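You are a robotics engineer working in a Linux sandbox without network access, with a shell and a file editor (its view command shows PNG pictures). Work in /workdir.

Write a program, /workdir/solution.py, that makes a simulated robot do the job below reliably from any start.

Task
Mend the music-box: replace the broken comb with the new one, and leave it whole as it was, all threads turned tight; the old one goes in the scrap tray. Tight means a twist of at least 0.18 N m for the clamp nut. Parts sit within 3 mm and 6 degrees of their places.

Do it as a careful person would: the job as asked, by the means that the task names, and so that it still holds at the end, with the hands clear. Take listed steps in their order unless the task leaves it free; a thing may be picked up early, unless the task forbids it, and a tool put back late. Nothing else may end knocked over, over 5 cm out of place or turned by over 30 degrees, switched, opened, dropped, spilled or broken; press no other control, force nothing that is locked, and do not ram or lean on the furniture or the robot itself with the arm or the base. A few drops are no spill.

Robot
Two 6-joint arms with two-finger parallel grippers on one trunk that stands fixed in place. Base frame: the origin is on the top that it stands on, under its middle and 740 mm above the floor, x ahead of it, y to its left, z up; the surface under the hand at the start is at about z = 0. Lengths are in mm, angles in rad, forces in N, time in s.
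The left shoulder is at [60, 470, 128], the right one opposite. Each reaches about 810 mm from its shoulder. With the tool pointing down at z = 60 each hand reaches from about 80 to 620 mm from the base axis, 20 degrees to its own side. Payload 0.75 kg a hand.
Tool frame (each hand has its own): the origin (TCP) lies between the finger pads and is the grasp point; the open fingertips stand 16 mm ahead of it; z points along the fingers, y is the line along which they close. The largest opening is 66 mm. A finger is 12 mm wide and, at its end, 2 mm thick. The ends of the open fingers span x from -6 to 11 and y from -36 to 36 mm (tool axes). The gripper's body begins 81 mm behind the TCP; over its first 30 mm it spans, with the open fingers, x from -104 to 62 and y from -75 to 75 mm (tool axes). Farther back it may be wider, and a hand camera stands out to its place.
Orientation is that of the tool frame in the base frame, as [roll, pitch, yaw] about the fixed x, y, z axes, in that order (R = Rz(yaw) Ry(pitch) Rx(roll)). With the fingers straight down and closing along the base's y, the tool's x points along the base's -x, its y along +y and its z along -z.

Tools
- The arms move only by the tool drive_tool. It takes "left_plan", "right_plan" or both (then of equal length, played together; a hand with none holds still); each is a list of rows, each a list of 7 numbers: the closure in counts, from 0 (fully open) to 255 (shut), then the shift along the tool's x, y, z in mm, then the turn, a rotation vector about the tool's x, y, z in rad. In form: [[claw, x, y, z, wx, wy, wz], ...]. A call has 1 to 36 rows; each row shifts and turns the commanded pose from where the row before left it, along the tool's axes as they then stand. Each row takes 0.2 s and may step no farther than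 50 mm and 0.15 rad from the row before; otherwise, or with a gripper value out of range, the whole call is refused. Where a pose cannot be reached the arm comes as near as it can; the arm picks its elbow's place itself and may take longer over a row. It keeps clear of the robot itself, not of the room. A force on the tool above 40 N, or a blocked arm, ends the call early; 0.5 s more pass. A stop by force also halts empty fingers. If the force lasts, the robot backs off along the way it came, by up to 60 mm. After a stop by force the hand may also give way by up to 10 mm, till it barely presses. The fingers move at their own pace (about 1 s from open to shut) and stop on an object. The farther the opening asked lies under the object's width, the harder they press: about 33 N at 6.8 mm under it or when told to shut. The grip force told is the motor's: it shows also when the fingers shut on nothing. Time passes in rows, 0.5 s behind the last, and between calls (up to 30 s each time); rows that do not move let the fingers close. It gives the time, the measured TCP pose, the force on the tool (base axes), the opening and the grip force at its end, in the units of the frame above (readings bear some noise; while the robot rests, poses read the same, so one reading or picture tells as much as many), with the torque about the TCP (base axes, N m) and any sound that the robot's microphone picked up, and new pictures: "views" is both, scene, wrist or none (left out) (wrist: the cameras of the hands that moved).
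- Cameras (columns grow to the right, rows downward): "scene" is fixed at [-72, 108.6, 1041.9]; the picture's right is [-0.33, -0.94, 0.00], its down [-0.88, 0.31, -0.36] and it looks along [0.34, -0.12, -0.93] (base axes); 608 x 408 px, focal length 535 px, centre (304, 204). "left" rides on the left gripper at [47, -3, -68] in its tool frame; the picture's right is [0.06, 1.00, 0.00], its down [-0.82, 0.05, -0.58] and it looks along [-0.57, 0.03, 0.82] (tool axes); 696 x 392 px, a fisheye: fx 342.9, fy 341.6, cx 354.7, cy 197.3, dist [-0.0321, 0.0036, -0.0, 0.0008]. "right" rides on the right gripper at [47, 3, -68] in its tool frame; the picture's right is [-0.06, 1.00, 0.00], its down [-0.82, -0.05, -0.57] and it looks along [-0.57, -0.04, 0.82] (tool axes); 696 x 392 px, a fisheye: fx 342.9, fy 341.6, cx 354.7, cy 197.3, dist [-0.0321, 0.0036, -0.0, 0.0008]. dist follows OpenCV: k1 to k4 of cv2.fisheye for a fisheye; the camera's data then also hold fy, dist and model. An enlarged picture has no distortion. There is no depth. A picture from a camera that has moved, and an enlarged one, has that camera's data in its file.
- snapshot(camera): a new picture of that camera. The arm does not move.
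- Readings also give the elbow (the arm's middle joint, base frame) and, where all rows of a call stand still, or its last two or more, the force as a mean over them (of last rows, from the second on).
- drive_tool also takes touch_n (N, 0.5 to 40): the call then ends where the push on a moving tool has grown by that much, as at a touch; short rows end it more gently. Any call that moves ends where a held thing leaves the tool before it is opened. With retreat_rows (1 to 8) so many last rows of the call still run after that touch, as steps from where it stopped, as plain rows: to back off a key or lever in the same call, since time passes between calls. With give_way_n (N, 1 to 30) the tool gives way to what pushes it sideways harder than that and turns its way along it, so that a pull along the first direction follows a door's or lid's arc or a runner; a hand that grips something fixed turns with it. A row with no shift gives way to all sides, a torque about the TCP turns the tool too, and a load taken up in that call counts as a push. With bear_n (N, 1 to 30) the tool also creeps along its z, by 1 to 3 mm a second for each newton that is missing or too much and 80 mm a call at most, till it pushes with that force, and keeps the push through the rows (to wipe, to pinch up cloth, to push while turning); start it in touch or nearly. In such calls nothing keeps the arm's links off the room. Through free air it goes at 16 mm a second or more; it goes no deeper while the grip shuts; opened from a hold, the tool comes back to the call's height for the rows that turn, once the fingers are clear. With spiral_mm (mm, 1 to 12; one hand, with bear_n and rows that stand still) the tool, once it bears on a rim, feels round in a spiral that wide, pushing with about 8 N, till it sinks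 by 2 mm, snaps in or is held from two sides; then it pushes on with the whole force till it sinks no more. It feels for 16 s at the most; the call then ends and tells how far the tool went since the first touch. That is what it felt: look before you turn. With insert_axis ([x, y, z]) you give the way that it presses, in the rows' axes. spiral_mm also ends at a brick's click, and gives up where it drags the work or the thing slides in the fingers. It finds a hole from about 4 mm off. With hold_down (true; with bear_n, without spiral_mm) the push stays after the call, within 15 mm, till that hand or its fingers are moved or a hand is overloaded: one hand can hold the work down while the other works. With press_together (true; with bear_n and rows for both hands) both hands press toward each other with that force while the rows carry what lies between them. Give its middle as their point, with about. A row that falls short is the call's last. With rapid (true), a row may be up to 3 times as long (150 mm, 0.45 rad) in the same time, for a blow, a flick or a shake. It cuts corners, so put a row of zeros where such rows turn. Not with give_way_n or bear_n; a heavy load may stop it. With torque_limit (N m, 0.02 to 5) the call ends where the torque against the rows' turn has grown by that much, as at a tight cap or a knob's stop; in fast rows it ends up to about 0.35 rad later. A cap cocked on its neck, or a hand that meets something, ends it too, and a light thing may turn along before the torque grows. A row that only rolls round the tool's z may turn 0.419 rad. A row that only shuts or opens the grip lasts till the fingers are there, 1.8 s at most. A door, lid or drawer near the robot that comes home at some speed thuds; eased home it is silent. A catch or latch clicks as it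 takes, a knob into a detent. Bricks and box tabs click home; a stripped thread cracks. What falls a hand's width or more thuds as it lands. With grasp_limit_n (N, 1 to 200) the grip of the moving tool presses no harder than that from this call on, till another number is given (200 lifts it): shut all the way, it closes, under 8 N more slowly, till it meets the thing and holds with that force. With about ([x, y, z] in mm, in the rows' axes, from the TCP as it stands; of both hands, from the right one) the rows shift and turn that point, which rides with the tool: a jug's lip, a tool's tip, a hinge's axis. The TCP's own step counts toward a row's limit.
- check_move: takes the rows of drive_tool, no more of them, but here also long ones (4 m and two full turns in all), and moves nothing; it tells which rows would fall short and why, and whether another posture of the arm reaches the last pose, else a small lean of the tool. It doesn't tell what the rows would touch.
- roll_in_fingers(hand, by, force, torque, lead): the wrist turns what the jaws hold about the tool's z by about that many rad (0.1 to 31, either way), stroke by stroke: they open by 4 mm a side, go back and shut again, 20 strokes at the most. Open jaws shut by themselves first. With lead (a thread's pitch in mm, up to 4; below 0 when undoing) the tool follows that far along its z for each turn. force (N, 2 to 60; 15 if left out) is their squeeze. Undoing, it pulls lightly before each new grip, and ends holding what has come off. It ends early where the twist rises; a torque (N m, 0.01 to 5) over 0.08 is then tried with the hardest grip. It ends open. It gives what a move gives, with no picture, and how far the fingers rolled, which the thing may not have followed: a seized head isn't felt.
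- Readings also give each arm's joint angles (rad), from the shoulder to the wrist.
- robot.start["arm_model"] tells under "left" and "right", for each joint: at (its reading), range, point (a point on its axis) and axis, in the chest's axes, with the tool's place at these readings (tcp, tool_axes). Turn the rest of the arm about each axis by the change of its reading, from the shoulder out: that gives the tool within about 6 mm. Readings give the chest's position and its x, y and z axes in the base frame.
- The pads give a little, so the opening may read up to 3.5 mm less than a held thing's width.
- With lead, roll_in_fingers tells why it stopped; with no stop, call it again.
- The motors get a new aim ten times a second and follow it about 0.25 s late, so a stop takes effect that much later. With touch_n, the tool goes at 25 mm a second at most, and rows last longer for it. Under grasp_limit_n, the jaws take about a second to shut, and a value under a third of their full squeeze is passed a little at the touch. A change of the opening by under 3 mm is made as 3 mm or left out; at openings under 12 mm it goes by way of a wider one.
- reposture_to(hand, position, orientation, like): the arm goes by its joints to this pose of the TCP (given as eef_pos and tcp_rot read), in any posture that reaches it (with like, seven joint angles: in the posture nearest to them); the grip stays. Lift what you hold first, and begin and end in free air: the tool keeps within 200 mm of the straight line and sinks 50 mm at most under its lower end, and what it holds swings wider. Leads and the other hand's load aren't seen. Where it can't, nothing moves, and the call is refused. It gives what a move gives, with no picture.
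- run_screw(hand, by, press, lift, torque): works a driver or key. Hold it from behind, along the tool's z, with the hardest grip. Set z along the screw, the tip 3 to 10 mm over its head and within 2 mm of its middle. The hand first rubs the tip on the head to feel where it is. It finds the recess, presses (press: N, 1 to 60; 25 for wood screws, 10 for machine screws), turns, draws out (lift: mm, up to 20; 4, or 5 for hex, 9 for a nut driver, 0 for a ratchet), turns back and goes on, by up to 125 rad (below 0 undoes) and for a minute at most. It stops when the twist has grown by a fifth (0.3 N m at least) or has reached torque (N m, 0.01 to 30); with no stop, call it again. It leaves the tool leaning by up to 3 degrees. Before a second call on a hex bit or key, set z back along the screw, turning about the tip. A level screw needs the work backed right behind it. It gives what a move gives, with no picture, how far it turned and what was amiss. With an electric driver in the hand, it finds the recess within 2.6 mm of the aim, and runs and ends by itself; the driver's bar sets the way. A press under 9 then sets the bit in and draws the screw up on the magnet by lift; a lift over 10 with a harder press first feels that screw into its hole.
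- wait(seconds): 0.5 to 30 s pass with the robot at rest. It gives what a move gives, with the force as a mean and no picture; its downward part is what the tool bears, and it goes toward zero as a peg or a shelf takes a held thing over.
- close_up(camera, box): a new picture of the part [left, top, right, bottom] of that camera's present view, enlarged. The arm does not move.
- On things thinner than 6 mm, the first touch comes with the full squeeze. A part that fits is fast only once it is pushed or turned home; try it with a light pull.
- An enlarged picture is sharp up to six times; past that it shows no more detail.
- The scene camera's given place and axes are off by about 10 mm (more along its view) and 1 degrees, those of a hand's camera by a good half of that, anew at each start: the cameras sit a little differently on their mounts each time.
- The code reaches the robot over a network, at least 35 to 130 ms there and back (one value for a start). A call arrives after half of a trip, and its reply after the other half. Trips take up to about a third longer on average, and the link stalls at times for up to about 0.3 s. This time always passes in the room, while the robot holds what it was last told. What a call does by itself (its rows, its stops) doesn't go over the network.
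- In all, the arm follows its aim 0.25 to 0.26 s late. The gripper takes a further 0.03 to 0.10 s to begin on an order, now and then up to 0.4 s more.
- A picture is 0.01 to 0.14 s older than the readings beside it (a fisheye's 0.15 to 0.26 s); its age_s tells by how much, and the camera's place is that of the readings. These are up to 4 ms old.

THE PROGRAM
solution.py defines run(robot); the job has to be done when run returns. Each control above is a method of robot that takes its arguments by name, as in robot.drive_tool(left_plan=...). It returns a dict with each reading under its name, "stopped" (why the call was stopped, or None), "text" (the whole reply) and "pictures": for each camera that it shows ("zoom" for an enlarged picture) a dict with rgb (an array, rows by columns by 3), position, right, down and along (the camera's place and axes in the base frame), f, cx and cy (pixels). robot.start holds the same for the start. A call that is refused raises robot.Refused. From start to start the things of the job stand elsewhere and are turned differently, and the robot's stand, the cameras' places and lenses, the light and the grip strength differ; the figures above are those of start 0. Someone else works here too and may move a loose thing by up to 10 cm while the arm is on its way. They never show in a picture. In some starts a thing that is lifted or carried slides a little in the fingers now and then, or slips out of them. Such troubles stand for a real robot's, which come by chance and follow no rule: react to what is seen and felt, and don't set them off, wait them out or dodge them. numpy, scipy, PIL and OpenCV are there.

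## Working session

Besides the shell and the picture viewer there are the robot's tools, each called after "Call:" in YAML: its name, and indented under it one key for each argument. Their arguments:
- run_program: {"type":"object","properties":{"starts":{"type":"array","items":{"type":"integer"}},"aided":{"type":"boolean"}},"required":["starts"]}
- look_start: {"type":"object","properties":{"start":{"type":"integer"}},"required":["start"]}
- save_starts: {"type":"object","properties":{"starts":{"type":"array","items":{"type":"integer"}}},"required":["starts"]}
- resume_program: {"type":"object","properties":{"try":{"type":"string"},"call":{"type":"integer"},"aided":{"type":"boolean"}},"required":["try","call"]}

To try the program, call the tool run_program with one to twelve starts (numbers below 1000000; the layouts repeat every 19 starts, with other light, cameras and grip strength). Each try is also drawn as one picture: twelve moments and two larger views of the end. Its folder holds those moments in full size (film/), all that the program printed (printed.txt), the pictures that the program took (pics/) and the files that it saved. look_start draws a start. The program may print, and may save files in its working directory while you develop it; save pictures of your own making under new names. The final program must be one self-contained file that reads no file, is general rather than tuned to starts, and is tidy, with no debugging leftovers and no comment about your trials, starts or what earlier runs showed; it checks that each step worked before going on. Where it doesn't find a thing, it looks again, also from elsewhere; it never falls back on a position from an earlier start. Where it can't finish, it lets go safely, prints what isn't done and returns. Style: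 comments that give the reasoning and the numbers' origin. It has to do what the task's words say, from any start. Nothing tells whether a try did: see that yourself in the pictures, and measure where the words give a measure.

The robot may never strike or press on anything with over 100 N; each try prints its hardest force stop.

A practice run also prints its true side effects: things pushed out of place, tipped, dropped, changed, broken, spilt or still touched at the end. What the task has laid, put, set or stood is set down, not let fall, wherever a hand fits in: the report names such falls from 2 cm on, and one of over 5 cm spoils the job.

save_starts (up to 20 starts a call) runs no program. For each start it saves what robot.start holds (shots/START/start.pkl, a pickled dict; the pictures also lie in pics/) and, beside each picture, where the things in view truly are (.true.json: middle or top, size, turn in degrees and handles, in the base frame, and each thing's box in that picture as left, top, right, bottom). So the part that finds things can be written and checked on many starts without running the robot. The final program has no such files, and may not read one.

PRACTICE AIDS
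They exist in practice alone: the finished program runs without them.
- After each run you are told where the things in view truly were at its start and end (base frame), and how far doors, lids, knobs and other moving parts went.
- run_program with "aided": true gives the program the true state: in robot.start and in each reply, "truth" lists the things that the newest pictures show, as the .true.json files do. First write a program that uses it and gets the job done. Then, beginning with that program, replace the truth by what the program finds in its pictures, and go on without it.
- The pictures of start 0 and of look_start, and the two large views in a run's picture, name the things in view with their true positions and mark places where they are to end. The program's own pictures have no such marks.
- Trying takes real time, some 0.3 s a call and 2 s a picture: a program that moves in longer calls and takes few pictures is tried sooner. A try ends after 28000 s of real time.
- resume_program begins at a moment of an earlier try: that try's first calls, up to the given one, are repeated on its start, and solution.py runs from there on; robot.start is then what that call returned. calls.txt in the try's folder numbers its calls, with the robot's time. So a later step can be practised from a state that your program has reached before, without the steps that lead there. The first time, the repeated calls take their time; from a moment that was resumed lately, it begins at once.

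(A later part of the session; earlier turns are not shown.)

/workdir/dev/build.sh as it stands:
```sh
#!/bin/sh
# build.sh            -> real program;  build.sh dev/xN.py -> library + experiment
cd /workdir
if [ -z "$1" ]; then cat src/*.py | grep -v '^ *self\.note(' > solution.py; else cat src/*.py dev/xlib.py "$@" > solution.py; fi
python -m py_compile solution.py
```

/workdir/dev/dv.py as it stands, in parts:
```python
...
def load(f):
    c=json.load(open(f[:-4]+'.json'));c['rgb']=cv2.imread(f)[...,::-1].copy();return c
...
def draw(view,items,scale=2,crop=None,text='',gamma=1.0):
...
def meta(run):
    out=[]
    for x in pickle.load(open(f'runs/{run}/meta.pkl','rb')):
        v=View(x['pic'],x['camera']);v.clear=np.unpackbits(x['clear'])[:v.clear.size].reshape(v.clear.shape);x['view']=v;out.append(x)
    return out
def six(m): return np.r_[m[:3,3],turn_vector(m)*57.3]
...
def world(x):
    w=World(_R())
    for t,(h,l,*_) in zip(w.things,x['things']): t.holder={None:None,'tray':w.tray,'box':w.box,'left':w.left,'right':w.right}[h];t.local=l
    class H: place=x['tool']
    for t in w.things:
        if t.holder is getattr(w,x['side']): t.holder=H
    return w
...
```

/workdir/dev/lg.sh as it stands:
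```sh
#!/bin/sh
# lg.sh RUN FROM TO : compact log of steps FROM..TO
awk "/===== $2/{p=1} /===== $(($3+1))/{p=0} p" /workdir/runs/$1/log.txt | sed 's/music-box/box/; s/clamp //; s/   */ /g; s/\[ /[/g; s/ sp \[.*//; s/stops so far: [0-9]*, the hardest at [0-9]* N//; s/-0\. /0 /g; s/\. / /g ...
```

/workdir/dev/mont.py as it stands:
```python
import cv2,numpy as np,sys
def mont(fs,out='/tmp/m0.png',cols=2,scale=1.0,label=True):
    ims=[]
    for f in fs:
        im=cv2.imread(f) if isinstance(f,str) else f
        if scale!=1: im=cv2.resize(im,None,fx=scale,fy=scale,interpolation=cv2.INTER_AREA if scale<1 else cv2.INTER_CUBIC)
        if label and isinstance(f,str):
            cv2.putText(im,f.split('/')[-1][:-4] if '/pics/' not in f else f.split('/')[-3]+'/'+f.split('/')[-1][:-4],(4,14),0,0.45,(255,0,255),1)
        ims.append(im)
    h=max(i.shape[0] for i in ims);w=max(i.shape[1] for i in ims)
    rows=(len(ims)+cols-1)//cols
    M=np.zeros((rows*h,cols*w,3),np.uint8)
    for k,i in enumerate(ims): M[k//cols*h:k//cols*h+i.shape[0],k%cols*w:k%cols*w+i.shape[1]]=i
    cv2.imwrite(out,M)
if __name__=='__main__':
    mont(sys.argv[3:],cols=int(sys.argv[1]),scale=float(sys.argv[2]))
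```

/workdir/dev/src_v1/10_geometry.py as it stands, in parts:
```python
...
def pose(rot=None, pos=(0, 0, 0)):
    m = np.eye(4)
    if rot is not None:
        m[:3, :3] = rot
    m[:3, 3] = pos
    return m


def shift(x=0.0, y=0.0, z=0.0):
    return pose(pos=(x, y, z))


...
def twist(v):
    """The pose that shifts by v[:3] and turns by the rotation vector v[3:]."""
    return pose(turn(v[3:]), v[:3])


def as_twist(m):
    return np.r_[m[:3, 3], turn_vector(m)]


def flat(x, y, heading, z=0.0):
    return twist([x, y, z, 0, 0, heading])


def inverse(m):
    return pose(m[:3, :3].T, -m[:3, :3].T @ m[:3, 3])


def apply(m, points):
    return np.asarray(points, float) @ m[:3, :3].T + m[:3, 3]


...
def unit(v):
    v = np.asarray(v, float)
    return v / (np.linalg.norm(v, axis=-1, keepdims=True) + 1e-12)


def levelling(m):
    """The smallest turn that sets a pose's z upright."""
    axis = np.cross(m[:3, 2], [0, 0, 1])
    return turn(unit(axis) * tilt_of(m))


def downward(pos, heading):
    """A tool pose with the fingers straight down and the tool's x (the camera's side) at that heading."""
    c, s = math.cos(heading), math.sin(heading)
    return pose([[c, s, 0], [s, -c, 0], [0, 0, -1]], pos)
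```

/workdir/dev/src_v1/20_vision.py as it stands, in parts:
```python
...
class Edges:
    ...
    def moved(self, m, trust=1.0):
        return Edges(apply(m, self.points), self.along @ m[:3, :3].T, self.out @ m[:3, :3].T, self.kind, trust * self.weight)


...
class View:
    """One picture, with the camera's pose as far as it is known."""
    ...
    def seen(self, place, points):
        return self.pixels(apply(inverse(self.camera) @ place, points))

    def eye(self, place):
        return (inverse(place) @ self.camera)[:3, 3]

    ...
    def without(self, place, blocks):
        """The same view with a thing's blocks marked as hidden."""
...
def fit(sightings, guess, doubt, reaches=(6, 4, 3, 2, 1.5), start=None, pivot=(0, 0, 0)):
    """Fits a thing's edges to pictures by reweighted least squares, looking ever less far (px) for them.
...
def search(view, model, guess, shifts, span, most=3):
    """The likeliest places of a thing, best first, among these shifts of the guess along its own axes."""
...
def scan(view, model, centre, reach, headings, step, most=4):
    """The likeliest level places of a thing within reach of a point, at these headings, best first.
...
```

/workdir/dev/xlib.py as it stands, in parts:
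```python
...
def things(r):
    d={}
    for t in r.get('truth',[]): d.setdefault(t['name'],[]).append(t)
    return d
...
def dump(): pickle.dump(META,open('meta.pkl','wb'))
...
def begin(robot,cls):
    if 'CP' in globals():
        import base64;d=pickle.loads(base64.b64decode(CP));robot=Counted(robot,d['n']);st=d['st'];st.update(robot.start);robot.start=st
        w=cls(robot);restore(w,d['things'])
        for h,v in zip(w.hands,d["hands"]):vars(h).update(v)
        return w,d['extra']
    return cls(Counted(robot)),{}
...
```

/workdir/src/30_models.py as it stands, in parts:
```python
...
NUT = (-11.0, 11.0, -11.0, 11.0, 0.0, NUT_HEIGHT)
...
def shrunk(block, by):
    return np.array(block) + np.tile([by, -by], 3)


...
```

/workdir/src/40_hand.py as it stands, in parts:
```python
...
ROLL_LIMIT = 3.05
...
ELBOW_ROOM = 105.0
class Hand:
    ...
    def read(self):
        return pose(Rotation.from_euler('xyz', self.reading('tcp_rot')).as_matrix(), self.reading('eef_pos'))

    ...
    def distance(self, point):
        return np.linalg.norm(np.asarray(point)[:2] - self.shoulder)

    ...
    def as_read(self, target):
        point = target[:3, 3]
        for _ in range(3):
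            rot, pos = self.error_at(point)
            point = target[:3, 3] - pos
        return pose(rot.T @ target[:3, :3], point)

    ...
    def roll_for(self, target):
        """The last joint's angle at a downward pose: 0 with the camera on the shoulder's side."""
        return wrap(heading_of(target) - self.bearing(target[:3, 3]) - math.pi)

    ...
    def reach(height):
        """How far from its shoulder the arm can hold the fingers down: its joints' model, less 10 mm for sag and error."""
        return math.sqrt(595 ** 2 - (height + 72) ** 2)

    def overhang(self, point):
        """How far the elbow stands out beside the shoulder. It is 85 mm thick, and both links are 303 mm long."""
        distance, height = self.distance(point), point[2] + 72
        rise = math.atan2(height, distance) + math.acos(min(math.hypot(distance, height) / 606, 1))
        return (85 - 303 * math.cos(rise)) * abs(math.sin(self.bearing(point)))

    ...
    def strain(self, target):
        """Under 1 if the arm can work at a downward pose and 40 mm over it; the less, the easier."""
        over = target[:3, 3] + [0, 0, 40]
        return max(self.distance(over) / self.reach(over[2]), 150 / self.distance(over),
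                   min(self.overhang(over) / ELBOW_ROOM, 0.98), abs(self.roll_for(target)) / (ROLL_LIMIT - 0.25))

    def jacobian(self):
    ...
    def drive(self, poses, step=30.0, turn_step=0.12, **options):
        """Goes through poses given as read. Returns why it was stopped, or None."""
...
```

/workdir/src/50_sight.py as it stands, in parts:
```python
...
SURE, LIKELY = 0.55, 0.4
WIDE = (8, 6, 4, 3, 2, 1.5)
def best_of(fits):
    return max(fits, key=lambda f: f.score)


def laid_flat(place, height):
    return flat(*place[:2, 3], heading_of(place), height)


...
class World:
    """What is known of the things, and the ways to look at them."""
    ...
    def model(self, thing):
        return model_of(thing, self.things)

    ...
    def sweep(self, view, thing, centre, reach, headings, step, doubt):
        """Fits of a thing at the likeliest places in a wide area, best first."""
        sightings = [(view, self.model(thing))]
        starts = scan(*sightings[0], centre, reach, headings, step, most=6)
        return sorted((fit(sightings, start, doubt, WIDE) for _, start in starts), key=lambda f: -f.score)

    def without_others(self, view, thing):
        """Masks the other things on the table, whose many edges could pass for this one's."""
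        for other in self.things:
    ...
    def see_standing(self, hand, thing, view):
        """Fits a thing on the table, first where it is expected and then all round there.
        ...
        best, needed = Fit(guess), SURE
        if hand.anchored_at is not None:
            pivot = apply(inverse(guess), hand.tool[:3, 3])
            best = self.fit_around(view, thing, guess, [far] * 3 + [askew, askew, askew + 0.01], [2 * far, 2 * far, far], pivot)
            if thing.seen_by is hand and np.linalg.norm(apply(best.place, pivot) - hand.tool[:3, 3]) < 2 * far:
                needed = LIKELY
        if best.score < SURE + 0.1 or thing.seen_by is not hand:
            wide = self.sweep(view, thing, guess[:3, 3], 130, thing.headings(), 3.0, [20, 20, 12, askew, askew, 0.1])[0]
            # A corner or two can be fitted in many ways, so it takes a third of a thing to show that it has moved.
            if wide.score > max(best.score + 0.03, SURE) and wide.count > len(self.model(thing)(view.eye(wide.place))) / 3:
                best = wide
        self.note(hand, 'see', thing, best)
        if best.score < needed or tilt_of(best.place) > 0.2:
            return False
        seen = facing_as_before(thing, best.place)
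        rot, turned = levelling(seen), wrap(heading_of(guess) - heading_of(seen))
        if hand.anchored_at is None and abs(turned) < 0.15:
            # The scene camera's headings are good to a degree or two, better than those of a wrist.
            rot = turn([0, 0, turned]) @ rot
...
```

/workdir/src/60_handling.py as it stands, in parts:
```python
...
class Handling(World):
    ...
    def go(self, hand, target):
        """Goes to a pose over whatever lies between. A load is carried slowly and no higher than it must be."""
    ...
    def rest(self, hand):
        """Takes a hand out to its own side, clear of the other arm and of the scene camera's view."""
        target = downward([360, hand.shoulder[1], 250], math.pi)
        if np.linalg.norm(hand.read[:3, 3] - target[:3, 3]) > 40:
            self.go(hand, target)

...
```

View /workdir/start0/pics/000_scene.png

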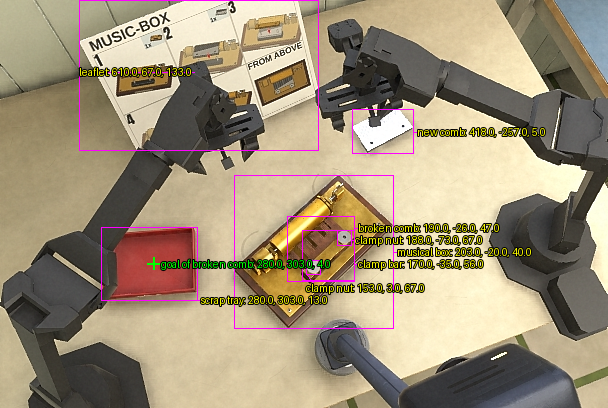

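```bash
cd /workdir; cat > dev/first.py <<'P'
exec(open('dev/dv.py').read())
import time
World.note=lambda *a:None
rng=np.random.default_rng(0)
cases=[]
for run in sorted(glob.glob('runs/029_*'))+sorted(glob.glob('runs/027_*')):
    run=run[5:]
    M=pickle.load(open(f'runs/{run}/meta.pkl','rb'));seen=set()
    for i,x in enumerate(M):
        if 'things' not in x or x['tool'][2,3]<170: continue
        for k,p,s in x['fits']:
            if k in(0,1,3) and (k,x['side']) not in seen and s>.6 and x['things'][k][0] is None:
                seen.add((k,x['side']));cases.append((run,i,k,p,x))
    del M
pickle.dump(cases,open('/tmp/first.pkl','wb'));print(len(cases),[sum(c[2]==k for c in cases) for k in(0,1,3)])
P
python dev/first.py
cat > dev/first2.py <<'P'
exec(open('dev/dv.py').read())
import time
World.note=lambda *a:None
rng=np.random.default_rng(0)
cases=pickle.load(open('/tmp/first.pkl','rb'))
class H(Hand):
    def __init__(s,tool,mount): s._t=tool;s.mount=mount;s.anchored_at=None
    @property
    def tool(s): return s._t
    def anchor(s,seen,known): s.seen=seen
res={0:[],1:[],3:[]};t0=time.time()
for run,i,k,p,x in cases:
    for rep in range(2):
        v=View(x['pic'],x['camera']);v.clear=np.unpackbits(x['clear'])[:v.clear.size].reshape(v.clear.shape)
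        w=world(x);t=w.things[k]
        # put the picture's true geometry level first
        tcp=x['tool'][:3,3];fix=shift(*tcp)@pose(levelling(p))@shift(*-tcp);fix=shift(z=-(fix@p)[2,3])@fix
        err=shift(*tcp)@twist(np.r_[rng.normal(0,6,3),unit(rng.normal(0,1,3))*rng.uniform(.05,.11)])@shift(*-tcp)
        v.camera=err@fix@x['camera'];h=H(err@fix@x['tool'],x['mount'])
        t.local=fix@p@flat(*rng.normal(0,12,2),rng.normal(0,.03));t.local=laid_flat(t.local,0);t.seen_by=None
        ok=w.see_standing(h,t,v);r='miss'
        if ok:
            d=six(inverse(err@fix@p)@h.seen);r='ok' if np.abs(d[:3]).max()<5 and abs(d[5])<3 or k==1 and abs(abs(d[5])-180)<3 and np.abs(d[:3]).max()<5 else 'WRONG'
        res[k].append(r)
        if r!='ok': print(run,i,k,r,six(err)[3:],d if ok else '')
for k in res: print(k,{r:res[k].count(r) for r in set(res[k])})
print((time.time()-t0)/len(cases)/2)
P
python dev/first2.py
```

```text
76 [35, 19, 22]
029_start11 4 0 miss [-5.   -3.01 -0.07] 
029_start12 4 0 miss [-0.19 -4.93 -1.59] 
029_start5 4 0 miss [ 0.73  3.76 -3.52] 
029_start5 5 1 WRONG [-3.75  1.54  0.52] [-4.56  2.15 -5.85 -0.58 -1.53  0.28]
029_start6 5 1 WRONG [-0.39 -0.25 -3.88] [   1.83    0.83   -5.33    3.64    0.77 -179.76]
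029_start6 35 0 WRONG [ 2.27  2.21 -2.02] [ 0.36  0.65  6.37  0.65 -2.34  0.18]
029_start6 35 0 WRONG [ 4.84  0.77 -0.27] [ 0.48  0.72  6.94  0.69 -2.64  0.21]
029_start7 75 3 WRONG [-3.94 -1.94  0.77] [-5.44 -1.21 -2.38 -0.82  1.87 -0.05]
029_start7 75 3 WRONG [ 0.06 -3.45 -0.63] [-5.44 -1.22 -2.43 -0.8   1.73 -0.04]
027_start1 64 3 WRONG [-2.61  0.35  4.6 ] [ -3.69   1.52 -13.93   1.8    0.8   -0.3 ]
027_start1 64 3 WRONG [ 2.43  2.01 -0.1 ] [ -3.65   1.42 -14.08   1.63   0.67  -0.27]
027_start15 22 0 miss [2.66 0.93 1.46] 
027_start15 22 0 miss [-2.07 -0.25  3.06] 
027_start17 7 0 miss [-2.4   2.89  1.88] 
027_start2 6 0 miss [-4.82  3.06 -0.47] 
027_start2 169 3 WRONG [4.63 1.93 1.68] [-5.77 -8.36 -9.17 -0.61  1.89 -0.69]
027_start2 169 3 WRONG [-1.78  4.12 -0.54] [-5.99 -8.23 -8.9  -0.58  2.16 -0.69]
027_start3 6 0 miss [1.38 2.12 1.62] 
027_start3 6 0 miss [-2.76  5.3   1.04] 
027_start4 28 0 miss [-3.46 -1.28  0.54] 
0 {'ok': 58, 'miss': 10, 'WRONG': 2}
1 {'ok': 36, 'WRONG': 2}
3 {'ok': 38, 'WRONG': 6}
0.5121908187866211
```

```bash
cd /workdir; python - <<'P'
import re
s=open('src/50_sight.py').read()
s=s.replace("""        starts = scan(*sightings[0], centre, reach, headings, step, most=6)
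        return sorted((fit(sightings, start, doubt, WIDE) for _, start in starts), key=lambda f: -f.score)
""","""        starts = scan(*sightings[0], centre, reach, headings, step, most=6)
        # A wrist that is tilted against its readings shows a tall thing askew, so edges are also sought farther off.
        fits = [best_of(fit(sightings, start, doubt, first + WIDE) for first in ((), (16, 12))) for _, start in starts]
        return sorted(fits, key=lambda f: -f.score)
""")
open('src/50_sight.py','w').write(s)
s=open('dev/first2.py').read()
s=s.replace("World.note=lambda *a:None","LAST=[0]\ndef _n(w,h,tag,t,f): LAST[0]=f\nWorld.note=_n\n_sw=World.sweep\ndef sw(w,view,t,*a):\n    r=_sw(w,view,t,*a);LAST.append((round(r[0].score,2),r[0].count,len(w.model(t)(view.eye(r[0].place)))));return r\nWorld.sweep=sw")
s=s.replace("np.abs(d[:3]).max()<5","np.abs(d[:3]).max()<15").replace("d if ok else '')","d if ok else '',LAST[-1])")
open('dev/first2.py','w').write(s)
P
python dev/first2.py
```

```text
029_start11 4 0 miss [-5.   -3.01 -0.07]  (np.float64(0.43), 131, 507)
027_start2 6 0 miss [-4.82  3.06 -0.47]  (np.float64(0.37), 139, 490)
027_start3 6 0 miss [-2.76  5.3   1.04]  (np.float64(0.83), 160, 484)
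0 {'ok': 67, 'miss': 3}
1 {'ok': 38}
3 {'ok': 44}
0.6347565603883643
```

```bash
cd /workdir; python dev/plan.py 2>&1 | cut -c1-170; sed -i 's|150 / self.distance(over)|172 / self.distance(over)|' src/40_hand.py; echo; python dev/plan.py 2>&1 | cut -c1-170; python - <<'P'
import pickle,numpy as np
s=pickle.load(open('/workdir/shots/0/start.pkl','rb'))
for k,v in s['arm_model']['right'].items(): print(k,np.round(v,2).tolist())
P
```

```text
0 l0.85 | r0.74 | bar r0.76 d157 | bro l0.80 | new r0.71 0.2s
1 l0.71 | l0.83 | bar l0.72 d111 | bro l0.70 | new r0.98 0.1s
2 l0.62 | l0.85 | bar r0.97 d258 | bro l0.70 | new r0.90 0.4s
3 r0.71 | r0.67 | bar r0.77 d93 | RELAY r0.92 [130.  80.] -159 | bro l0.77 | new r0.74 1.6s
4 r0.90 | r0.68 | bar r0.71 d134 | bro l0.95 | new r0.77 0.2s
5 l0.87 | r0.78 | bar r0.80 d137 | bro l0.94 | new r0.74 0.2s
6 r0.84 | r0.69 | bar r0.70 d112 | bro l0.96 | new r0.85 0.2s
7 l0.77 | r0.85 | bar l0.79 d141 | bro l0.74 | new r0.81 0.2s
8 l0.83 | r0.81 | bar l0.85 d190 | bro l0.78 | new r0.78 0.3s
9 r0.85 | r0.75 | bar r0.76 d121 | bro l0.95 | new r0.97 0.2s
10 l0.86 | r0.81 | bar l0.88 d137 | bro l0.83 | new r0.92 0.2s
11 l0.86 | r0.87 | bar r0.87 d118 | bro l0.82 | new r0.85 0.1s
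12 l0.87 | r0.74 | bar l0.88 d173 | bro l0.84 | new r0.75 0.2s
13 l0.85 | r0.79 | bar l0.86 d157 | bro l0.82 | new r0.75 0.2s
14 r0.77 | r0.60 | bar r0.75 d106 | bro l0.95 | new r0.89 0.7s
15 r0.91 | r0.74 | bar l0.94 d159 | bro l0.90 | new r1.00 0.2s
16 l0.82 | r0.78 | bar r0.79 d149 | bro l0.78 | new r0.90 0.2s
17 l0.82 | r0.79 | bar r0.81 d197 | bro l0.78 | RELAY r0.90 [ 250. -280.] -60 | new r0.75 0.4s
18 l0.96 | r0.82 | bar r0.83 d113 | bro l0.92 | new r0.78 0.1s

0 l0.85 | r0.74 | bar r0.76 d157 | bro l0.80 | new r0.71 0.2s
1 l0.71 | l0.83 | bar l0.72 d111 | bro l0.80 | new r0.98 0.1s
2 l0.62 | l0.85 | bar r0.97 d258 | bro l0.80 | new r0.90 0.4s
3 r0.71 | r0.67 | bar r0.77 d93 | RELAY r0.92 [130.  80.] -159 | bro l0.77 | new r0.84 1.5s
4 r0.90 | r0.68 | bar r0.71 d134 | bro l0.95 | new r0.88 0.2s
5 l0.87 | r0.78 | bar r0.80 d137 | bro l0.94 | new r0.74 0.2s
6 r0.84 | r0.69 | bar r0.70 d112 | bro l0.96 | new r0.85 0.1s
7 l0.77 | r0.85 | bar l0.79 d141 | bro l0.77 | new r0.81 0.2s
8 l0.83 | r0.81 | bar l0.85 d190 | bro l0.78 | new r0.84 0.3s
9 r0.85 | r0.75 | bar r0.76 d121 | bro l0.95 | new r0.97 0.1s
10 l0.86 | r0.81 | bar l0.88 d137 | bro l0.83 | RELAY r0.94 [ 250. -320.] 0 | new r0.84 0.3s
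11 l0.86 | r0.87 | bar r0.87 d118 | bro l0.82 | new r0.85 0.1s
12 l0.87 | r0.74 | bar l0.88 d173 | bro l0.84 | new r0.75 0.2s
13 l0.85 | r0.79 | bar l0.86 d157 | bro l0.82 | new r0.75 0.2s
14 r0.77 | r0.60 | bar r0.75 d106 | bro l0.95 | new r0.95 0.6s
15 r0.91 | r0.74 | bar l0.94 d159 | bro l0.90 | there is no room to put the new comb down 12.8s
16 l0.82 | r0.78 | bar r0.79 d149 | bro l0.80 | new r0.90 0.2s
17 l0.82 | r0.79 | bar r0.81 d197 | bro l0.78 | RELAY r0.90 [ 250. -280.] -60 | new r0.75 0.4s
18 l0.96 | r0.82 | bar r0.83 d113 | bro l0.92 | new r0.78 0.1s
at [0.9, 0.25, 0.0, 1.13, 0.0, 1.77, 0.89]
range [[-3.05, 3.05], [-1.82, 1.22], [0.0, 0.0], [0.03, 3.11], [-3.05, 3.05], [-1.83, 2.2], [-3.05, 3.05]]
point [[60.0, -470.0, -48.0], [60.0, -470.0, 0.0], [60.0, -470.0, 0.0], [142.9, -365.7, 275.4], [265.2, -211.9, 312.4], [326.4, -134.9, 330.9], [325.5, -135.9, 226.2]]
axis [[0.0, 0.0, 1.0], [-0.78, 0.62, 0.0], [0.0, 0.0, 0.0], [-0.78, 0.62, 0.0], [0.61, 0.77, 0.19], [-0.78, 0.62, 0.0], [-0.01, -0.01, -1.0]]Traceback (most recent call last):
  File "<stdin>", line 3, in <module>
    return _wrapfunc(a, 'round', decimals=decimals, out=out)
    return _wrapit(obj, method, *args, **kwds)
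    result = getattr(arr, method)(*args, **kwds)
numpy._core._exceptions._UFuncOutputCastingError: Cannot cast ufunc 'multiply' output from dtype('float64') to dtype('bool') with casting rule 'same_kind'
```

```bash
cd /workdir; grep -h "out of reach" runs/029_start9/log.txt runs/029_start10/log.txt | cut -c1-260 | sort | uniq -c | sort -rn | head -8; for k in 9 10 14 15 16 18; do python - $k <<'P'
import json,glob,sys
k=sys.argv[1];T={}
for f in glob.glob(f'/workdir/shots/{k}/pics/*.true.json'):
    for t in json.load(open(f))['things']: T.setdefault(t['name'],t)
print(k,[(n[:5],T[n]['centre'][:2],T[n]['yaw']) for n in('musical box','new comb','scrap tray') if n in T])
P
done
```

```text
      1    [562 drive_tool] right hand out of reach, approached as far as the arm can: row 1 (row 1: the arm would meet the robot's body; short by 11.0 mm and 0.052 rad)
      1    [521 drive_tool] right hand out of reach, approached as far as the arm can: row 1 (row 1: the arm would meet the robot's body; short by 5.0 mm and 0.017 rad)
      1    [515 drive_tool] right hand out of reach, approached as far as the arm can: row 1 (row 1: the arm would meet the robot's body; short by 13.0 mm and 0.035 rad)
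      1    [483 drive_tool] right hand out of reach, approached as far as the arm can: row 1 (row 1: the arm would meet the robot's body; short by 13.0 mm and 0.052 rad)
      1    [471 drive_tool] right hand out of reach, approached as far as the arm can: row 1 (row 1: the arm would meet the robot's body; short by 12.0 mm and 0.035 rad)
      1    [442 drive_tool] right hand out of reach, approached as far as the arm can: row 4 (row 4: the arm would meet the robot's body; short by 3.0 mm and 0.0 rad)
      1    [430 drive_tool] right hand out of reach, approached as far as the arm can: row 1 (row 1: the arm would meet the robot's body; short by 11.0 mm and 0.035 rad)
      1    [401 drive_tool] right hand out of reach, approached as far as the arm can: row 7 (row 7: the arm would meet the robot's body; short by 3.0 mm and 0.0 rad)
9 [('music', [278.0, -50.0], -50.0), ('new c', [224.0, -317.0], -101.0), ('scrap', [229.0, 266.0], -80.0)]
10 [('music', [287.0, -21.0], -110.0), ('new c', [212.0, -338.0], -74.0), ('scrap', [318.0, 316.0], -97.0)]
14 [('music', [215.0, -108.0], -67.0), ('new c', [298.0, -423.0], 10.0), ('scrap', [222.0, 241.0], -83.0)]
15 [('music', [225.0, -82.0], -131.0), ('new c', [259.0, -342.0], 16.0), ('scrap', [374.0, 297.0], -77.0)]
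16 [('music', [210.0, 0.0], -58.0), ('new c', [299.0, -281.0], 23.0), ('scrap', [316.0, 359.0], -58.0)]
18 [('music', [349.0, -46.0], -73.0), ('new c', [365.0, -396.0], -161.0), ('scrap', [281.0, 301.0], -109.0)]
```

```bash
cd /workdir; cat > dev/x17.py <<'P'
def run(robot):
    w,X=begin(robot,Job);h=w.right
    w.rest(w.left);w.rest(h)
    def rows(poses):
        out=[];here=h.read
        for p in poses:
            t=as_twist(inverse(here)@p);out.append([0,*map(float,t)]);here=p
        return out
    def chk(poses):
        return robot.check_move(right_plan=rows(poses))
    sh=h.shoulder;b=0.6
    def P(d,roll,z,pitch=0): return downward([sh[0]+d*math.cos(b),sh[1]+d*math.sin(b),z],b+math.pi+roll)@twist([0,0,0,0,pitch,0])
    r=chk([P(300,0,200),P(300,0,20),P(120,0,20)]);print({k:v for k,v in r.items() if k in('text','stopped')},list(r))
    import re
    for z in (17,35,150):
      o=[]
      for roll in np.radians(range(-160,161,20)):
        ds=list(range(230,119,-5))
        r=chk([P(300,roll/2,200),P(300,roll,z)]+[P(d,roll,z) for d in ds])
        m=re.search(r'row (\d+)',r['text']);o.append((round(math.degrees(roll)),ds[int(m.group(1))-3] if m else None))
      print(z,o)
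    for d in (250,300,350,400,450):
      o=[]
      for roll in np.radians([0,45,90,135,-90]):
        for s in(1,-1):
          ps=[s*a for a in range(20,71,5)]
          r=chk([P(d,roll/2,200),P(d,roll,20)]+[P(d,roll,20,math.radians(a)) for a in ps])
          m=re.search(r'row (\d+)',r['text']);o.append((round(math.degrees(roll)),ps[int(m.group(1))-3] if m else None))
      print(d,o)
    # pictures of the gripper from the side
    w.go(h,downward([300,-150,150],math.pi/2));robot.snapshot(camera='scene')
    l=w.left;l.drive([l.as_read(downward([300,200,200],math.pi/2)@twist([0,0,0,0,-.6,0]))]);robot.snapshot(camera='left')
P
sh dev/build.sh dev/x17.py
```

```text
(no output)
```

Call:
run_program:
  starts: [0]

```text
start 0: the program ran to its end; ended at 25 s after 108 calls; force stops 0; side effects: none; picture: runs/031_start0/film.png
truly, at the start (base frame, mm): musical box middle [203.0, -20.0, 40.0], turned -65.0 degrees; new comb middle [418.0, -257.0, 5.0], turned -79.0 degrees; clamp bar middle [170.0, -35.0, 56.0], turned -65.0 degrees; clamp nut middle [153.0, 3.0, 67.0], turned -65.0 degrees; clamp nut middle [188.0, -73.0, 67.0], turned -65.0 degrees; broken comb middle [190.0, -26.0, 47.0], turned -65.0 degrees; scrap tray inside top [280.0, 303.0, 4.0], turned -104.0 degrees; scrap tray middle [280.0, 303.0, 13.0], turned -104.0 degrees; leaflet middle [610.0, 67.0, 133.0], turned -81.0 degrees
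truly, at the end (base frame, mm): musical box middle [203.0, -20.0, 40.0], turned -65.0 degrees; new comb middle [418.0, -257.0, 5.0], turned -79.0 degrees; clamp bar middle [170.0, -35.0, 56.0], turned -65.0 degrees; clamp nut middle [153.0, 3.0, 67.0], turned -65.0 degrees; clamp nut middle [188.0, -73.0, 67.0], turned -65.0 degrees; broken comb middle [190.0, -26.0, 47.0], turned -65.0 degrees; scrap tray inside top [280.0, 303.0, 4.0], turned -104.0 degrees; scrap tray middle [280.0, 303.0, 13.0], turned -104.0 degrees; leaflet middle [610.0, 67.0, 133.0], turned -81.0 degrees
{'stopped': None, 'text': "right hand would fall short: row 3 (row 3: the arm would meet the robot's body; short by 11.0 mm and 0.0 rad; no clear posture reaches the last pose from here; it does with the tool turned by [-0.14, 0.209, 0.0] rad about the base axes)"} ['stopped', 'text', 'right hand would fall short', 'pictures']
17 [(-160, 150), (-140, 160), (-120, 175), (-100, 170), (-80, 170), (-60, 175), (-40, 165), (-20, 145), (0, 125), (20, 145), (40, 165), (60, 175), (80, 170), (100, 170), (120, 175), (140, 160), (160, 155)]
35 [(-160, 140), (-140, 160), (-120, 170), (-100, 170), (-80, 170), (-60, 175), (-40, 160), (-20, 140), (0, 125), (20, 145), (40, 160), (60, 175), (80, 170), (100, 170), (120, 170), (140, 160), (160, 140)]
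150 [(-160, None), (-140, None), (-120, None), (-100, None), (-80, None), (-60, None), (-40, None), (-20, None), (0, None), (20, None), (40, None), (60, None), (80, None), (100, None), (120, None), (140, None), (160, None)]
250 [(0, None), (0, -65), (45, None), (45, None), (90, None), (90, None), (135, None), (135, None), (-90, None), (-90, None)]
300 [(0, None), (0, None), (45, None), (45, None), (90, None), (90, None), (135, None), (135, None), (-90, None), (-90, None)]
350 [(0, None), (0, -40), (45, None), (45, None), (90, None), (90, None), (135, None), (135, None), (-90, None), (-90, None)]
400 [(0, 60), (0, -40), (45, None), (45, None), (90, None), (90, None), (135, None), (135, None), (-90, None), (-90, None)]
450 [(0, 50), (0, None), (45, 65), (45, None), (90, None), (90, None), (135, None), (135, -70), (-90, None), (-90, None)]
```

```bash
cd /workdir; python - <<'P'
s=open('src/40_hand.py').read()
s=s.replace("""        over = target[:3, 3] + [0, 0, 40]
        return max(self.distance(over) / self.reach(over[2]), 172 / self.distance(over),
                   min(self.overhang(over) / ELBOW_ROOM, 0.98), abs(self.roll_for(target)) / (ROLL_LIMIT - 0.25))
""","""        over, roll = target[:3, 3] + [0, 0, 40], self.roll_for(target)
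        # By check_move the gripper meets the arm's foot 125 mm from the shoulder, and at 175 mm when it stands across.
        nearest = 140 + min(70 * abs(math.sin(roll)), 50)
        return max(self.distance(over) / self.reach(over[2]), nearest / self.distance(over),
                   min(self.overhang(over) / ELBOW_ROOM, 0.98), abs(roll) / (ROLL_LIMIT - 0.25))
""")
open('src/40_hand.py','w').write(s)
s=open('src/50_sight.py').read()
s=s.replace("""            # A corner or two can be fitted in many ways, so it takes a third of a thing to show that it has moved.
            if wide.score > max(best.score + 0.03, SURE) and wide.count > len(self.model(thing)(view.eye(wide.place))) / 3:
""","""            # A corner or two can be fitted in many ways, so it takes a good part of a thing to show that it has moved.
            part_seen = wide.count / len(self.model(thing)(view.eye(wide.place)))
            if wide.score > max(best.score + 0.03, SURE) and wide.score * part_seen > 0.22:
""")
open('src/50_sight.py','w').write(s)
P
python dev/plan.py 2>&1 | cut -c1-170
cat > dev/nb.py <<'P'
exec(open('dev/dv.py').read())
cases=[]
for run in sorted(glob.glob('runs/029_*'))+sorted(glob.glob('runs/027_*'))+sorted(glob.glob('runs/030_*')):
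    run=run[5:]
    M=pickle.load(open(f'runs/{run}/meta.pkl','rb'));last=None
    for i,x in enumerate(M):
        if 'things' not in x: continue
        F={k:(p,s) for k,p,s in x['fits']}
        for k in(5,6):
            if k in F and 0 in F and x['things'][k][0]=='box':
                l=x['things'][k][1];t=(inverse(F[0][0])@x['tool'])[:3,3]
                if abs(abs(l[0,3])-42)<1 and l[2,3]<62 and np.linalg.norm(t[:2]-l[:2,3])<6 and t[2]<110 and F[k][1]>.5:
                    key=(k,x['things'][3][0])
                    if key==last and len(cases)>1 and cases[-2][0]==run and cases[-2][2]==k and cases[-2][4]['things'][3][0]==key[1]: continue
                    last=key;cases.append((run,i,k,F[0][0],x))
    del M
pickle.dump(cases,open('/tmp/nb.pkl','wb'));print(len(cases))
P
python dev/nb.py
```

```text
0 l0.85 | r0.74 | bar r0.76 d157 | bro l0.80 | new r0.71 0.2s
1 l0.71 | l0.83 | bar l0.72 d111 | bro l0.80 | new r0.98 0.1s
2 l0.63 | l0.85 | bar r0.97 d258 | bro l0.80 | new r0.90 0.4s
3 r0.71 | r0.70 | bar r0.77 d93 | RELAY r0.92 [130.  80.] -159 | bro l0.77 | new r0.92 1.5s
4 r0.90 | r0.68 | bar r0.71 d134 | bro l0.95 | new r0.86 0.2s
5 l0.87 | r0.78 | bar r0.80 d137 | bro l0.94 | new r0.74 0.2s
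6 r0.84 | r0.69 | bar r0.70 d112 | bro l0.96 | new r0.85 0.1s
7 l0.77 | r0.85 | bar l0.79 d141 | bro l0.77 | new r0.81 0.2s
8 l0.83 | r0.81 | bar l0.85 d190 | bro l0.78 | new r0.93 0.3s
9 r0.85 | r0.75 | bar r0.76 d121 | bro l0.95 | new r0.97 0.2s
10 l0.86 | r0.81 | bar l0.88 d137 | bro l0.83 | RELAY r0.94 [ 230. -320.] 20 | new r0.91 0.3s
11 l0.86 | r0.87 | bar r0.87 d118 | bro l0.82 | new r0.85 0.1s
12 l0.87 | r0.74 | bar l0.88 d173 | bro l0.84 | new r0.75 0.2s
13 l0.85 | r0.79 | bar l0.86 d157 | bro l0.82 | new r0.75 0.2s
14 r0.77 | r0.60 | bar r0.75 d106 | bro l0.95 | new r0.89 0.7s
15 r0.91 | r0.74 | bar l0.94 d159 | bro l0.90 | new r1.00 0.2s
16 l0.82 | r0.78 | bar r0.79 d149 | bro l0.85 | new r0.90 0.2s
17 l0.82 | r0.79 | bar r0.81 d197 | bro l0.78 | RELAY r0.90 [ 250. -280.] -60 | new r0.75 0.4s
18 l0.96 | r0.82 | bar r0.83 d113 | bro l0.92 | new r0.78 0.1s
92
```

```bash
cd /workdir; cat > dev/nb2.py <<'P'
exec(open('dev/dv.py').read())
cases=pickle.load(open('/tmp/nb.pkl','rb'))
V=[]
for run,i,k,p,x in cases:
    v=View(x['pic'],x['camera']);v.clear=np.unpackbits(x['clear'])[:v.clear.size].reshape(v.clear.shape);V.append(v)
def bench(show=False,pics=None):
    out=[];ims=[]
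    for (run,i,k,p,x),v in zip(cases,V):
        w=world(x);nut=w.things[k];w.box.local=p;np0=p@nut.seat
        class H: place=x['tool']
        nut.holder=H;nut.local=inverse(x['tool'])@np0
        f=fit([(v,w.model(nut))],np0,[2,1.5,2.5,.015,.015,.01],pivot=(0,0,9))
        vv=v.without(np0,[shrunk(NUT,-1.5)]);far,ask=2,.012
        pv=apply(inverse(p),x['tool'][:3,3])
        b=fit([(vv,w.model(w.box))],p,[far]*3+[ask,ask,ask+.01],WIDE,pivot=pv)
        m=(inverse(b.place)@f.place)[:3,3]-nut.seat[:3,3]
        out.append(np.r_[m,k,w.new.holder is w.box])
        if show: print(run,i,k,int(out[-1][4]),m,round(f.score,2),round(b.score,2),b.spread[:3],f.spread[:3],(inverse(p)@f.place)[:3,3]-nut.seat[:3,3])
        if pics and len(out)-1 in pics: ims.append(draw(vv,[(w.model(w.box),b.place)],1.3,text=f'{run} {i}'))
    o=np.array(out);print('mean',o[:,:3].mean(0),'sd',o[:,:3].std(0),'max',abs(o[:,:3]-o[:,:3].mean(0)).max(0),'old',o[o[:,4]==0,:3].mean(0),'new',o[o[:,4]==1,:3].mean(0))
    if ims: mont(ims,cols=2)
    return o
if __name__=='__main__':
    o=bench();j=np.argsort(-abs(o[:,1]-o[:,1].mean()))[:8];print(j,o[j]);bench(pics=list(j[:4]))
P
python dev/nb2.py
```

```text
mean [-0.   -0.2   0.39] sd [0.17 0.31 0.45] max [0.6  0.79 1.15] old [-0.   -0.26  0.45] new [-0.01 -0.04  0.25]
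[15 37 32 27 19 69 17 48] [[ 0.19  0.59 -0.73  6.    1.  ]
 [ 0.22  0.57 -0.37  6.    0.  ]
 [-0.37  0.47 -0.13  6.    1.  ]
 [-0.44  0.45 -0.51  5.    1.  ]
 [-0.15 -0.84  1.41  5.    0.  ]
 [ 0.23  0.38 -0.53  6.    1.  ]
 [ 0.32  0.37 -0.19  5.    1.  ]
 [ 0.22 -0.75  1.32  5.    1.  ]]
mean [-0.   -0.2   0.39] sd [0.17 0.31 0.45] max [0.6  0.79 1.15] old [-0.   -0.26  0.45] new [-0.01 -0.04  0.25]
```

```bash
cd /workdir; for k in 1 5 6 12 17 7 11; do echo "--- $k"; sh dev/lg.sh 029_start$k 7 8 | grep -E "holes|pull|held|TOUCH|=====|!!!!|torque" | awk '/=====/{print;n=0;next} /holes/{h=$0;next} /held/{hd=$0;next} /pull/{pl=$0;next} /TOUCH/{ if(h!=""){if(pl!="")print "      " pl;print hd;print h; h="";pl=""} }  END{print "      " pl}' | cut -c1-130 | head -16; done
```

```text
--- 1
===== 7 tighten the right nut
 #80 t=619 held l right nut 0.69 n=49 [0.7 0 -1.7 0 -0.1 0 ] gap 24.2
 holes right nut [0.28 -0.15 13.22] F [1.4 0.2 2.8] T [0.25 0.19 0.01] z 95.4
===== 8 tighten the left nut
       pull box [0.] F [-0.8 3 -14.2] T [-0.5 -0.19 0 ] z 86.9
 #96 t=820 held l left nut 0.62 n=44 [0.8 0 -1.2 0 0 0 ] gap 23.6
 holes left nut [0.96 0.35 11.95] F [1.2 -2.3 3.9] T [0.31 0.13 -0.04] z 93.7
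       pull box [0.2] F [3.5 -5.9 -13.3] T [-0.43 -0.33 -0.02] z 86.5
--- 5
===== 7 tighten the right nut
 #79 t=581 held r right nut 0.60 n=43 [0.9 -0.1 0.5 -0.1 0.1 0 ] gap 24.2
 holes right nut [0.22 0.25 10.37] F [0.6 2.4 3.4] T [-0.25 0.02 0.05] z 90.3
===== 8 tighten the left nut
       pull box [0.4] F [-0.5 -1.4 -13.6] T [0.45 -0.17 0.03] z 86.2
 #101 t=784 held l left nut 0.62 n=44 [0.7 0 -0.8 0 -0.1 0 ] gap 24.2
 holes left nut [-0.04 0.14 10.28] F [1.6 -3.9 2.8] T [0.3 0.11 -0.06] z 91.5
       pull box [0.2] F [-1.5 10 -16.2] T [-0.5 -0.07 -0.03] z 86.1
--- 6
===== 7 tighten the right nut
 #96 t=692 held r right nut 0.63 n=45 [-0.2 -0.1 -0.2 -0.1 -0.1 0 ] gap 24.1
 holes right nut [-0.14 -0.4 9.77] F [1.7 2.1 4.3] T [-0.19 0.18 -0.03] z 90.5
===== 8 tighten the left nut
       pull box [0.1] F [-1.1 -1.5 -15.2] T [0.31 -0.32 0.06] z 86.8
 #112 t=885 held r left nut 0.48 n=35 [-0.1 0 -1.3 0.1 0 0 ] gap 23.4
 holes left nut [-0.63 -0.22 11.3 ] F [2.8 5.2 2.5] T [-0.28 0.04 0.08] z 93.1
       pull box [0.2] F [-2.3 -5.2 -14.7] T [0.41 -0.2 0 ] z 88.8
--- 12
===== 7 tighten the right nut
 #83 t=628 held r right nut 0.51 n=38 [0 0 0.7 -0.1 0.4 0 ] gap 23.7
 holes right nut [-0.17 -0.52 11.36] F [1.3 5.3 1.4] T [-0.2 -0.03 0.04] z 91.2
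       pull box [4.9] F [-0.6 -4.8 -5.4] T [0.24 -0.15 0.09] z 92.0
 #87 t=654 held r right nut 0.48 n=35 [1.6 0.1 0.1 0 -0.2 0 ] gap 23.5
 holes right nut [-0.33 -0.17 12.29] F [-0.3 1.1 3.1] T [-0.22 0.08 -0.02] z 92.6
===== 8 tighten the left nut
       pull box [0.2] F [-0.6 -3 -14.3] T [0.33 -0.08 0.13] z 85.9
 #100 t=834 held l left nut 0.62 n=44 [0.4 0 0.5 0 0 0 ] gap 23.8
 holes left nut [0.12 0.02 12.61] F [1.5 -3.6 3.3] T [0.26 0.08 0.03] z 92.7
       pull box [0.] F [-1.7 7.3 -14.2] T [-0.47 -0.15 0.01] z 86.2
--- 17
===== 7 tighten the right nut
 #119 t=812 held r right nut 0.59 n=42 [-1.1 0.1 1.1 0 0.3 0 ] gap 23.8
 holes right nut [0.51 -0.26 11.44] F [0.4 4.3 2.6] T [-0.28 0.01 0.02] z 90.8
===== 8 tighten the left nut
       pull box [0.] F [-0.3 -0.7 -13.3] T [0.42 -0.21 0.01] z 85.0
 #132 t=993 held l left nut 0.44 n=34 [-0.3 -0.1 -1.4 -0.1 0.1 0 ] gap 23.8
 holes left nut [-0.52 -0.74 10.78] F [0.9 -5.9 1.5] T [0.17 0.12 0.03] z 92.7
       pull box [5.1] F [-1.3 4.9 -5.8] T [-0.28 -0.05 0 ] z 93.4
 #137 t=1025 held l left nut 0.54 n=39 [-0.7 -0.1 -2.4 -0.1 -0.1 0 ] gap 23.4
 holes left nut [0.26 0.57 12.1 ] F [1.5 -2.1 3.1] T [0.25 0.08 0 ] z 95.0
       pull box [4.] F [-2.1 5.5 -4.7] T [-0.25 -0.04 0.02] z 94.9
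 #140 t=1048 held l left nut 0.51 n=37 [-0.3 0.1 -2.8 0.1 -0.1 0 ] gap 23.4
 holes left nut [0.2 0.34 14.74] F [0.2 -2.5 3.5] T [0.25 0 -0.07] z 98.0
       pull box [4.7] F [-1.2 3.9 -5.3] T [-0.24 -0.07 0 ] z 95.1
 #145 t=1081 held l left nut 0.53 n=38 [-0.2 -0.1 -3.2 0.1 -0.2 0 ] gap 23.4
 holes left nut [-0.64 0.11 9.58] F [1.8 -3.9 3.1] T [0.28 0.03 -0.05] z 93.3
--- 7
===== 7 tighten the right nut
 #120 t=782 held r right nut 0.55 n=41 [0.2 0.2 -1.1 0.1 0 0 ] gap 23.7
 holes right nut [-0.54 0.16 12.68] F [0.9 0.8 1.7] T [-0.24 0.16 -0.04] z 94.3
       pull box [3.6] F [-0.6 -1.7 -4.1] T [0.31 -0.02 -0.02] z 90.8
 #125 t=812 held r right nut 0.60 n=43 [1.7 0.1 -1.1 -0.2 0 0 ] gap 23.4
 holes right nut [-0.88 -0.4 11.81] F [1.5 1.7 4.3] T [-0.29 0.16 -0.02] z 93.5
       pull box [3.8] F [-1.3 -3.8 -5.1] T [0.34 -0.05 -0.03] z 91.9
 #129 t=838 held r right nut 0.57 n=41 [1.8 0.1 -1.2 -0.5 0.1 0 ] gap 23.4
 holes right nut [-0.26 -0.48 12.59] F [0.8 0.4 2.6] T [-0.31 0.11 0 ] z 94.3
       pull box [4.1] F [-1.5 -6.6 -3.8] T [0.32 -0.05 -0.03] z 92.7
 #132 t=859 held r right nut 0.51 n=37 [2.3 0.1 -3.7 -0.5 -0.2 0 ] gap 23.4
 holes right nut [0.36 0.65 13.94] F [0.4 2.9 2.9] T [-0.33 0.11 0.02] z 98.1
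       pull box [4.6] F [-0.3 -1.6 -5.6] T [0.28 -0.19 0.06] z 94.9
 #137 t=891 held r right nut 0.51 n=37 [2.4 0 -3.7 -0.4 -0.3 0 ] gap 23.4
 holes right nut [0.27 -0.41 10.49] F [0.8 1.5 4 ] T [-0.31 0.2 -0.02] z 94.7
       pull box [4.4] F [-1.2 -4.5 -4.5] T [0.38 -0.04 -0.02] z 94.4
--- 11
===== 7 tighten the right nut
 #86 t=620 held r right nut 0.57 n=41 [-1.5 0 0.5 0 0.2 0 ] gap 24.1
 holes right nut [0.58 -0.68 10.15] F [2.5 5.7 3 ] T [-0.26 0.18 -0.02] z 90.2
===== 8 tighten the left nut
       pull box [0.1] F [-3.6 -9.2 -14.9] T [0.42 -0.39 0.08] z 86.0
```

```bash
cd /workdir; python - <<'P'
exec(open('dev/dv.py').read())
ims=[]
for run,idx in (('029_start12',[83,87]),('029_start17',[132,137]),('029_start7',[120,125])):
    M=meta(run)
    for i in idx:
        x=M[i];w=world(x);v=View(x['pic'],x['camera'])
        items=[(w.model(w.things[k]),p) for k,p,_ in x['fits'] if k>=5]
        ims.append(draw(v,items,3,(250,130,460,330),text=f'{run} {i}'))
mont(ims,cols=3)
P
```

```text
(no output)
```

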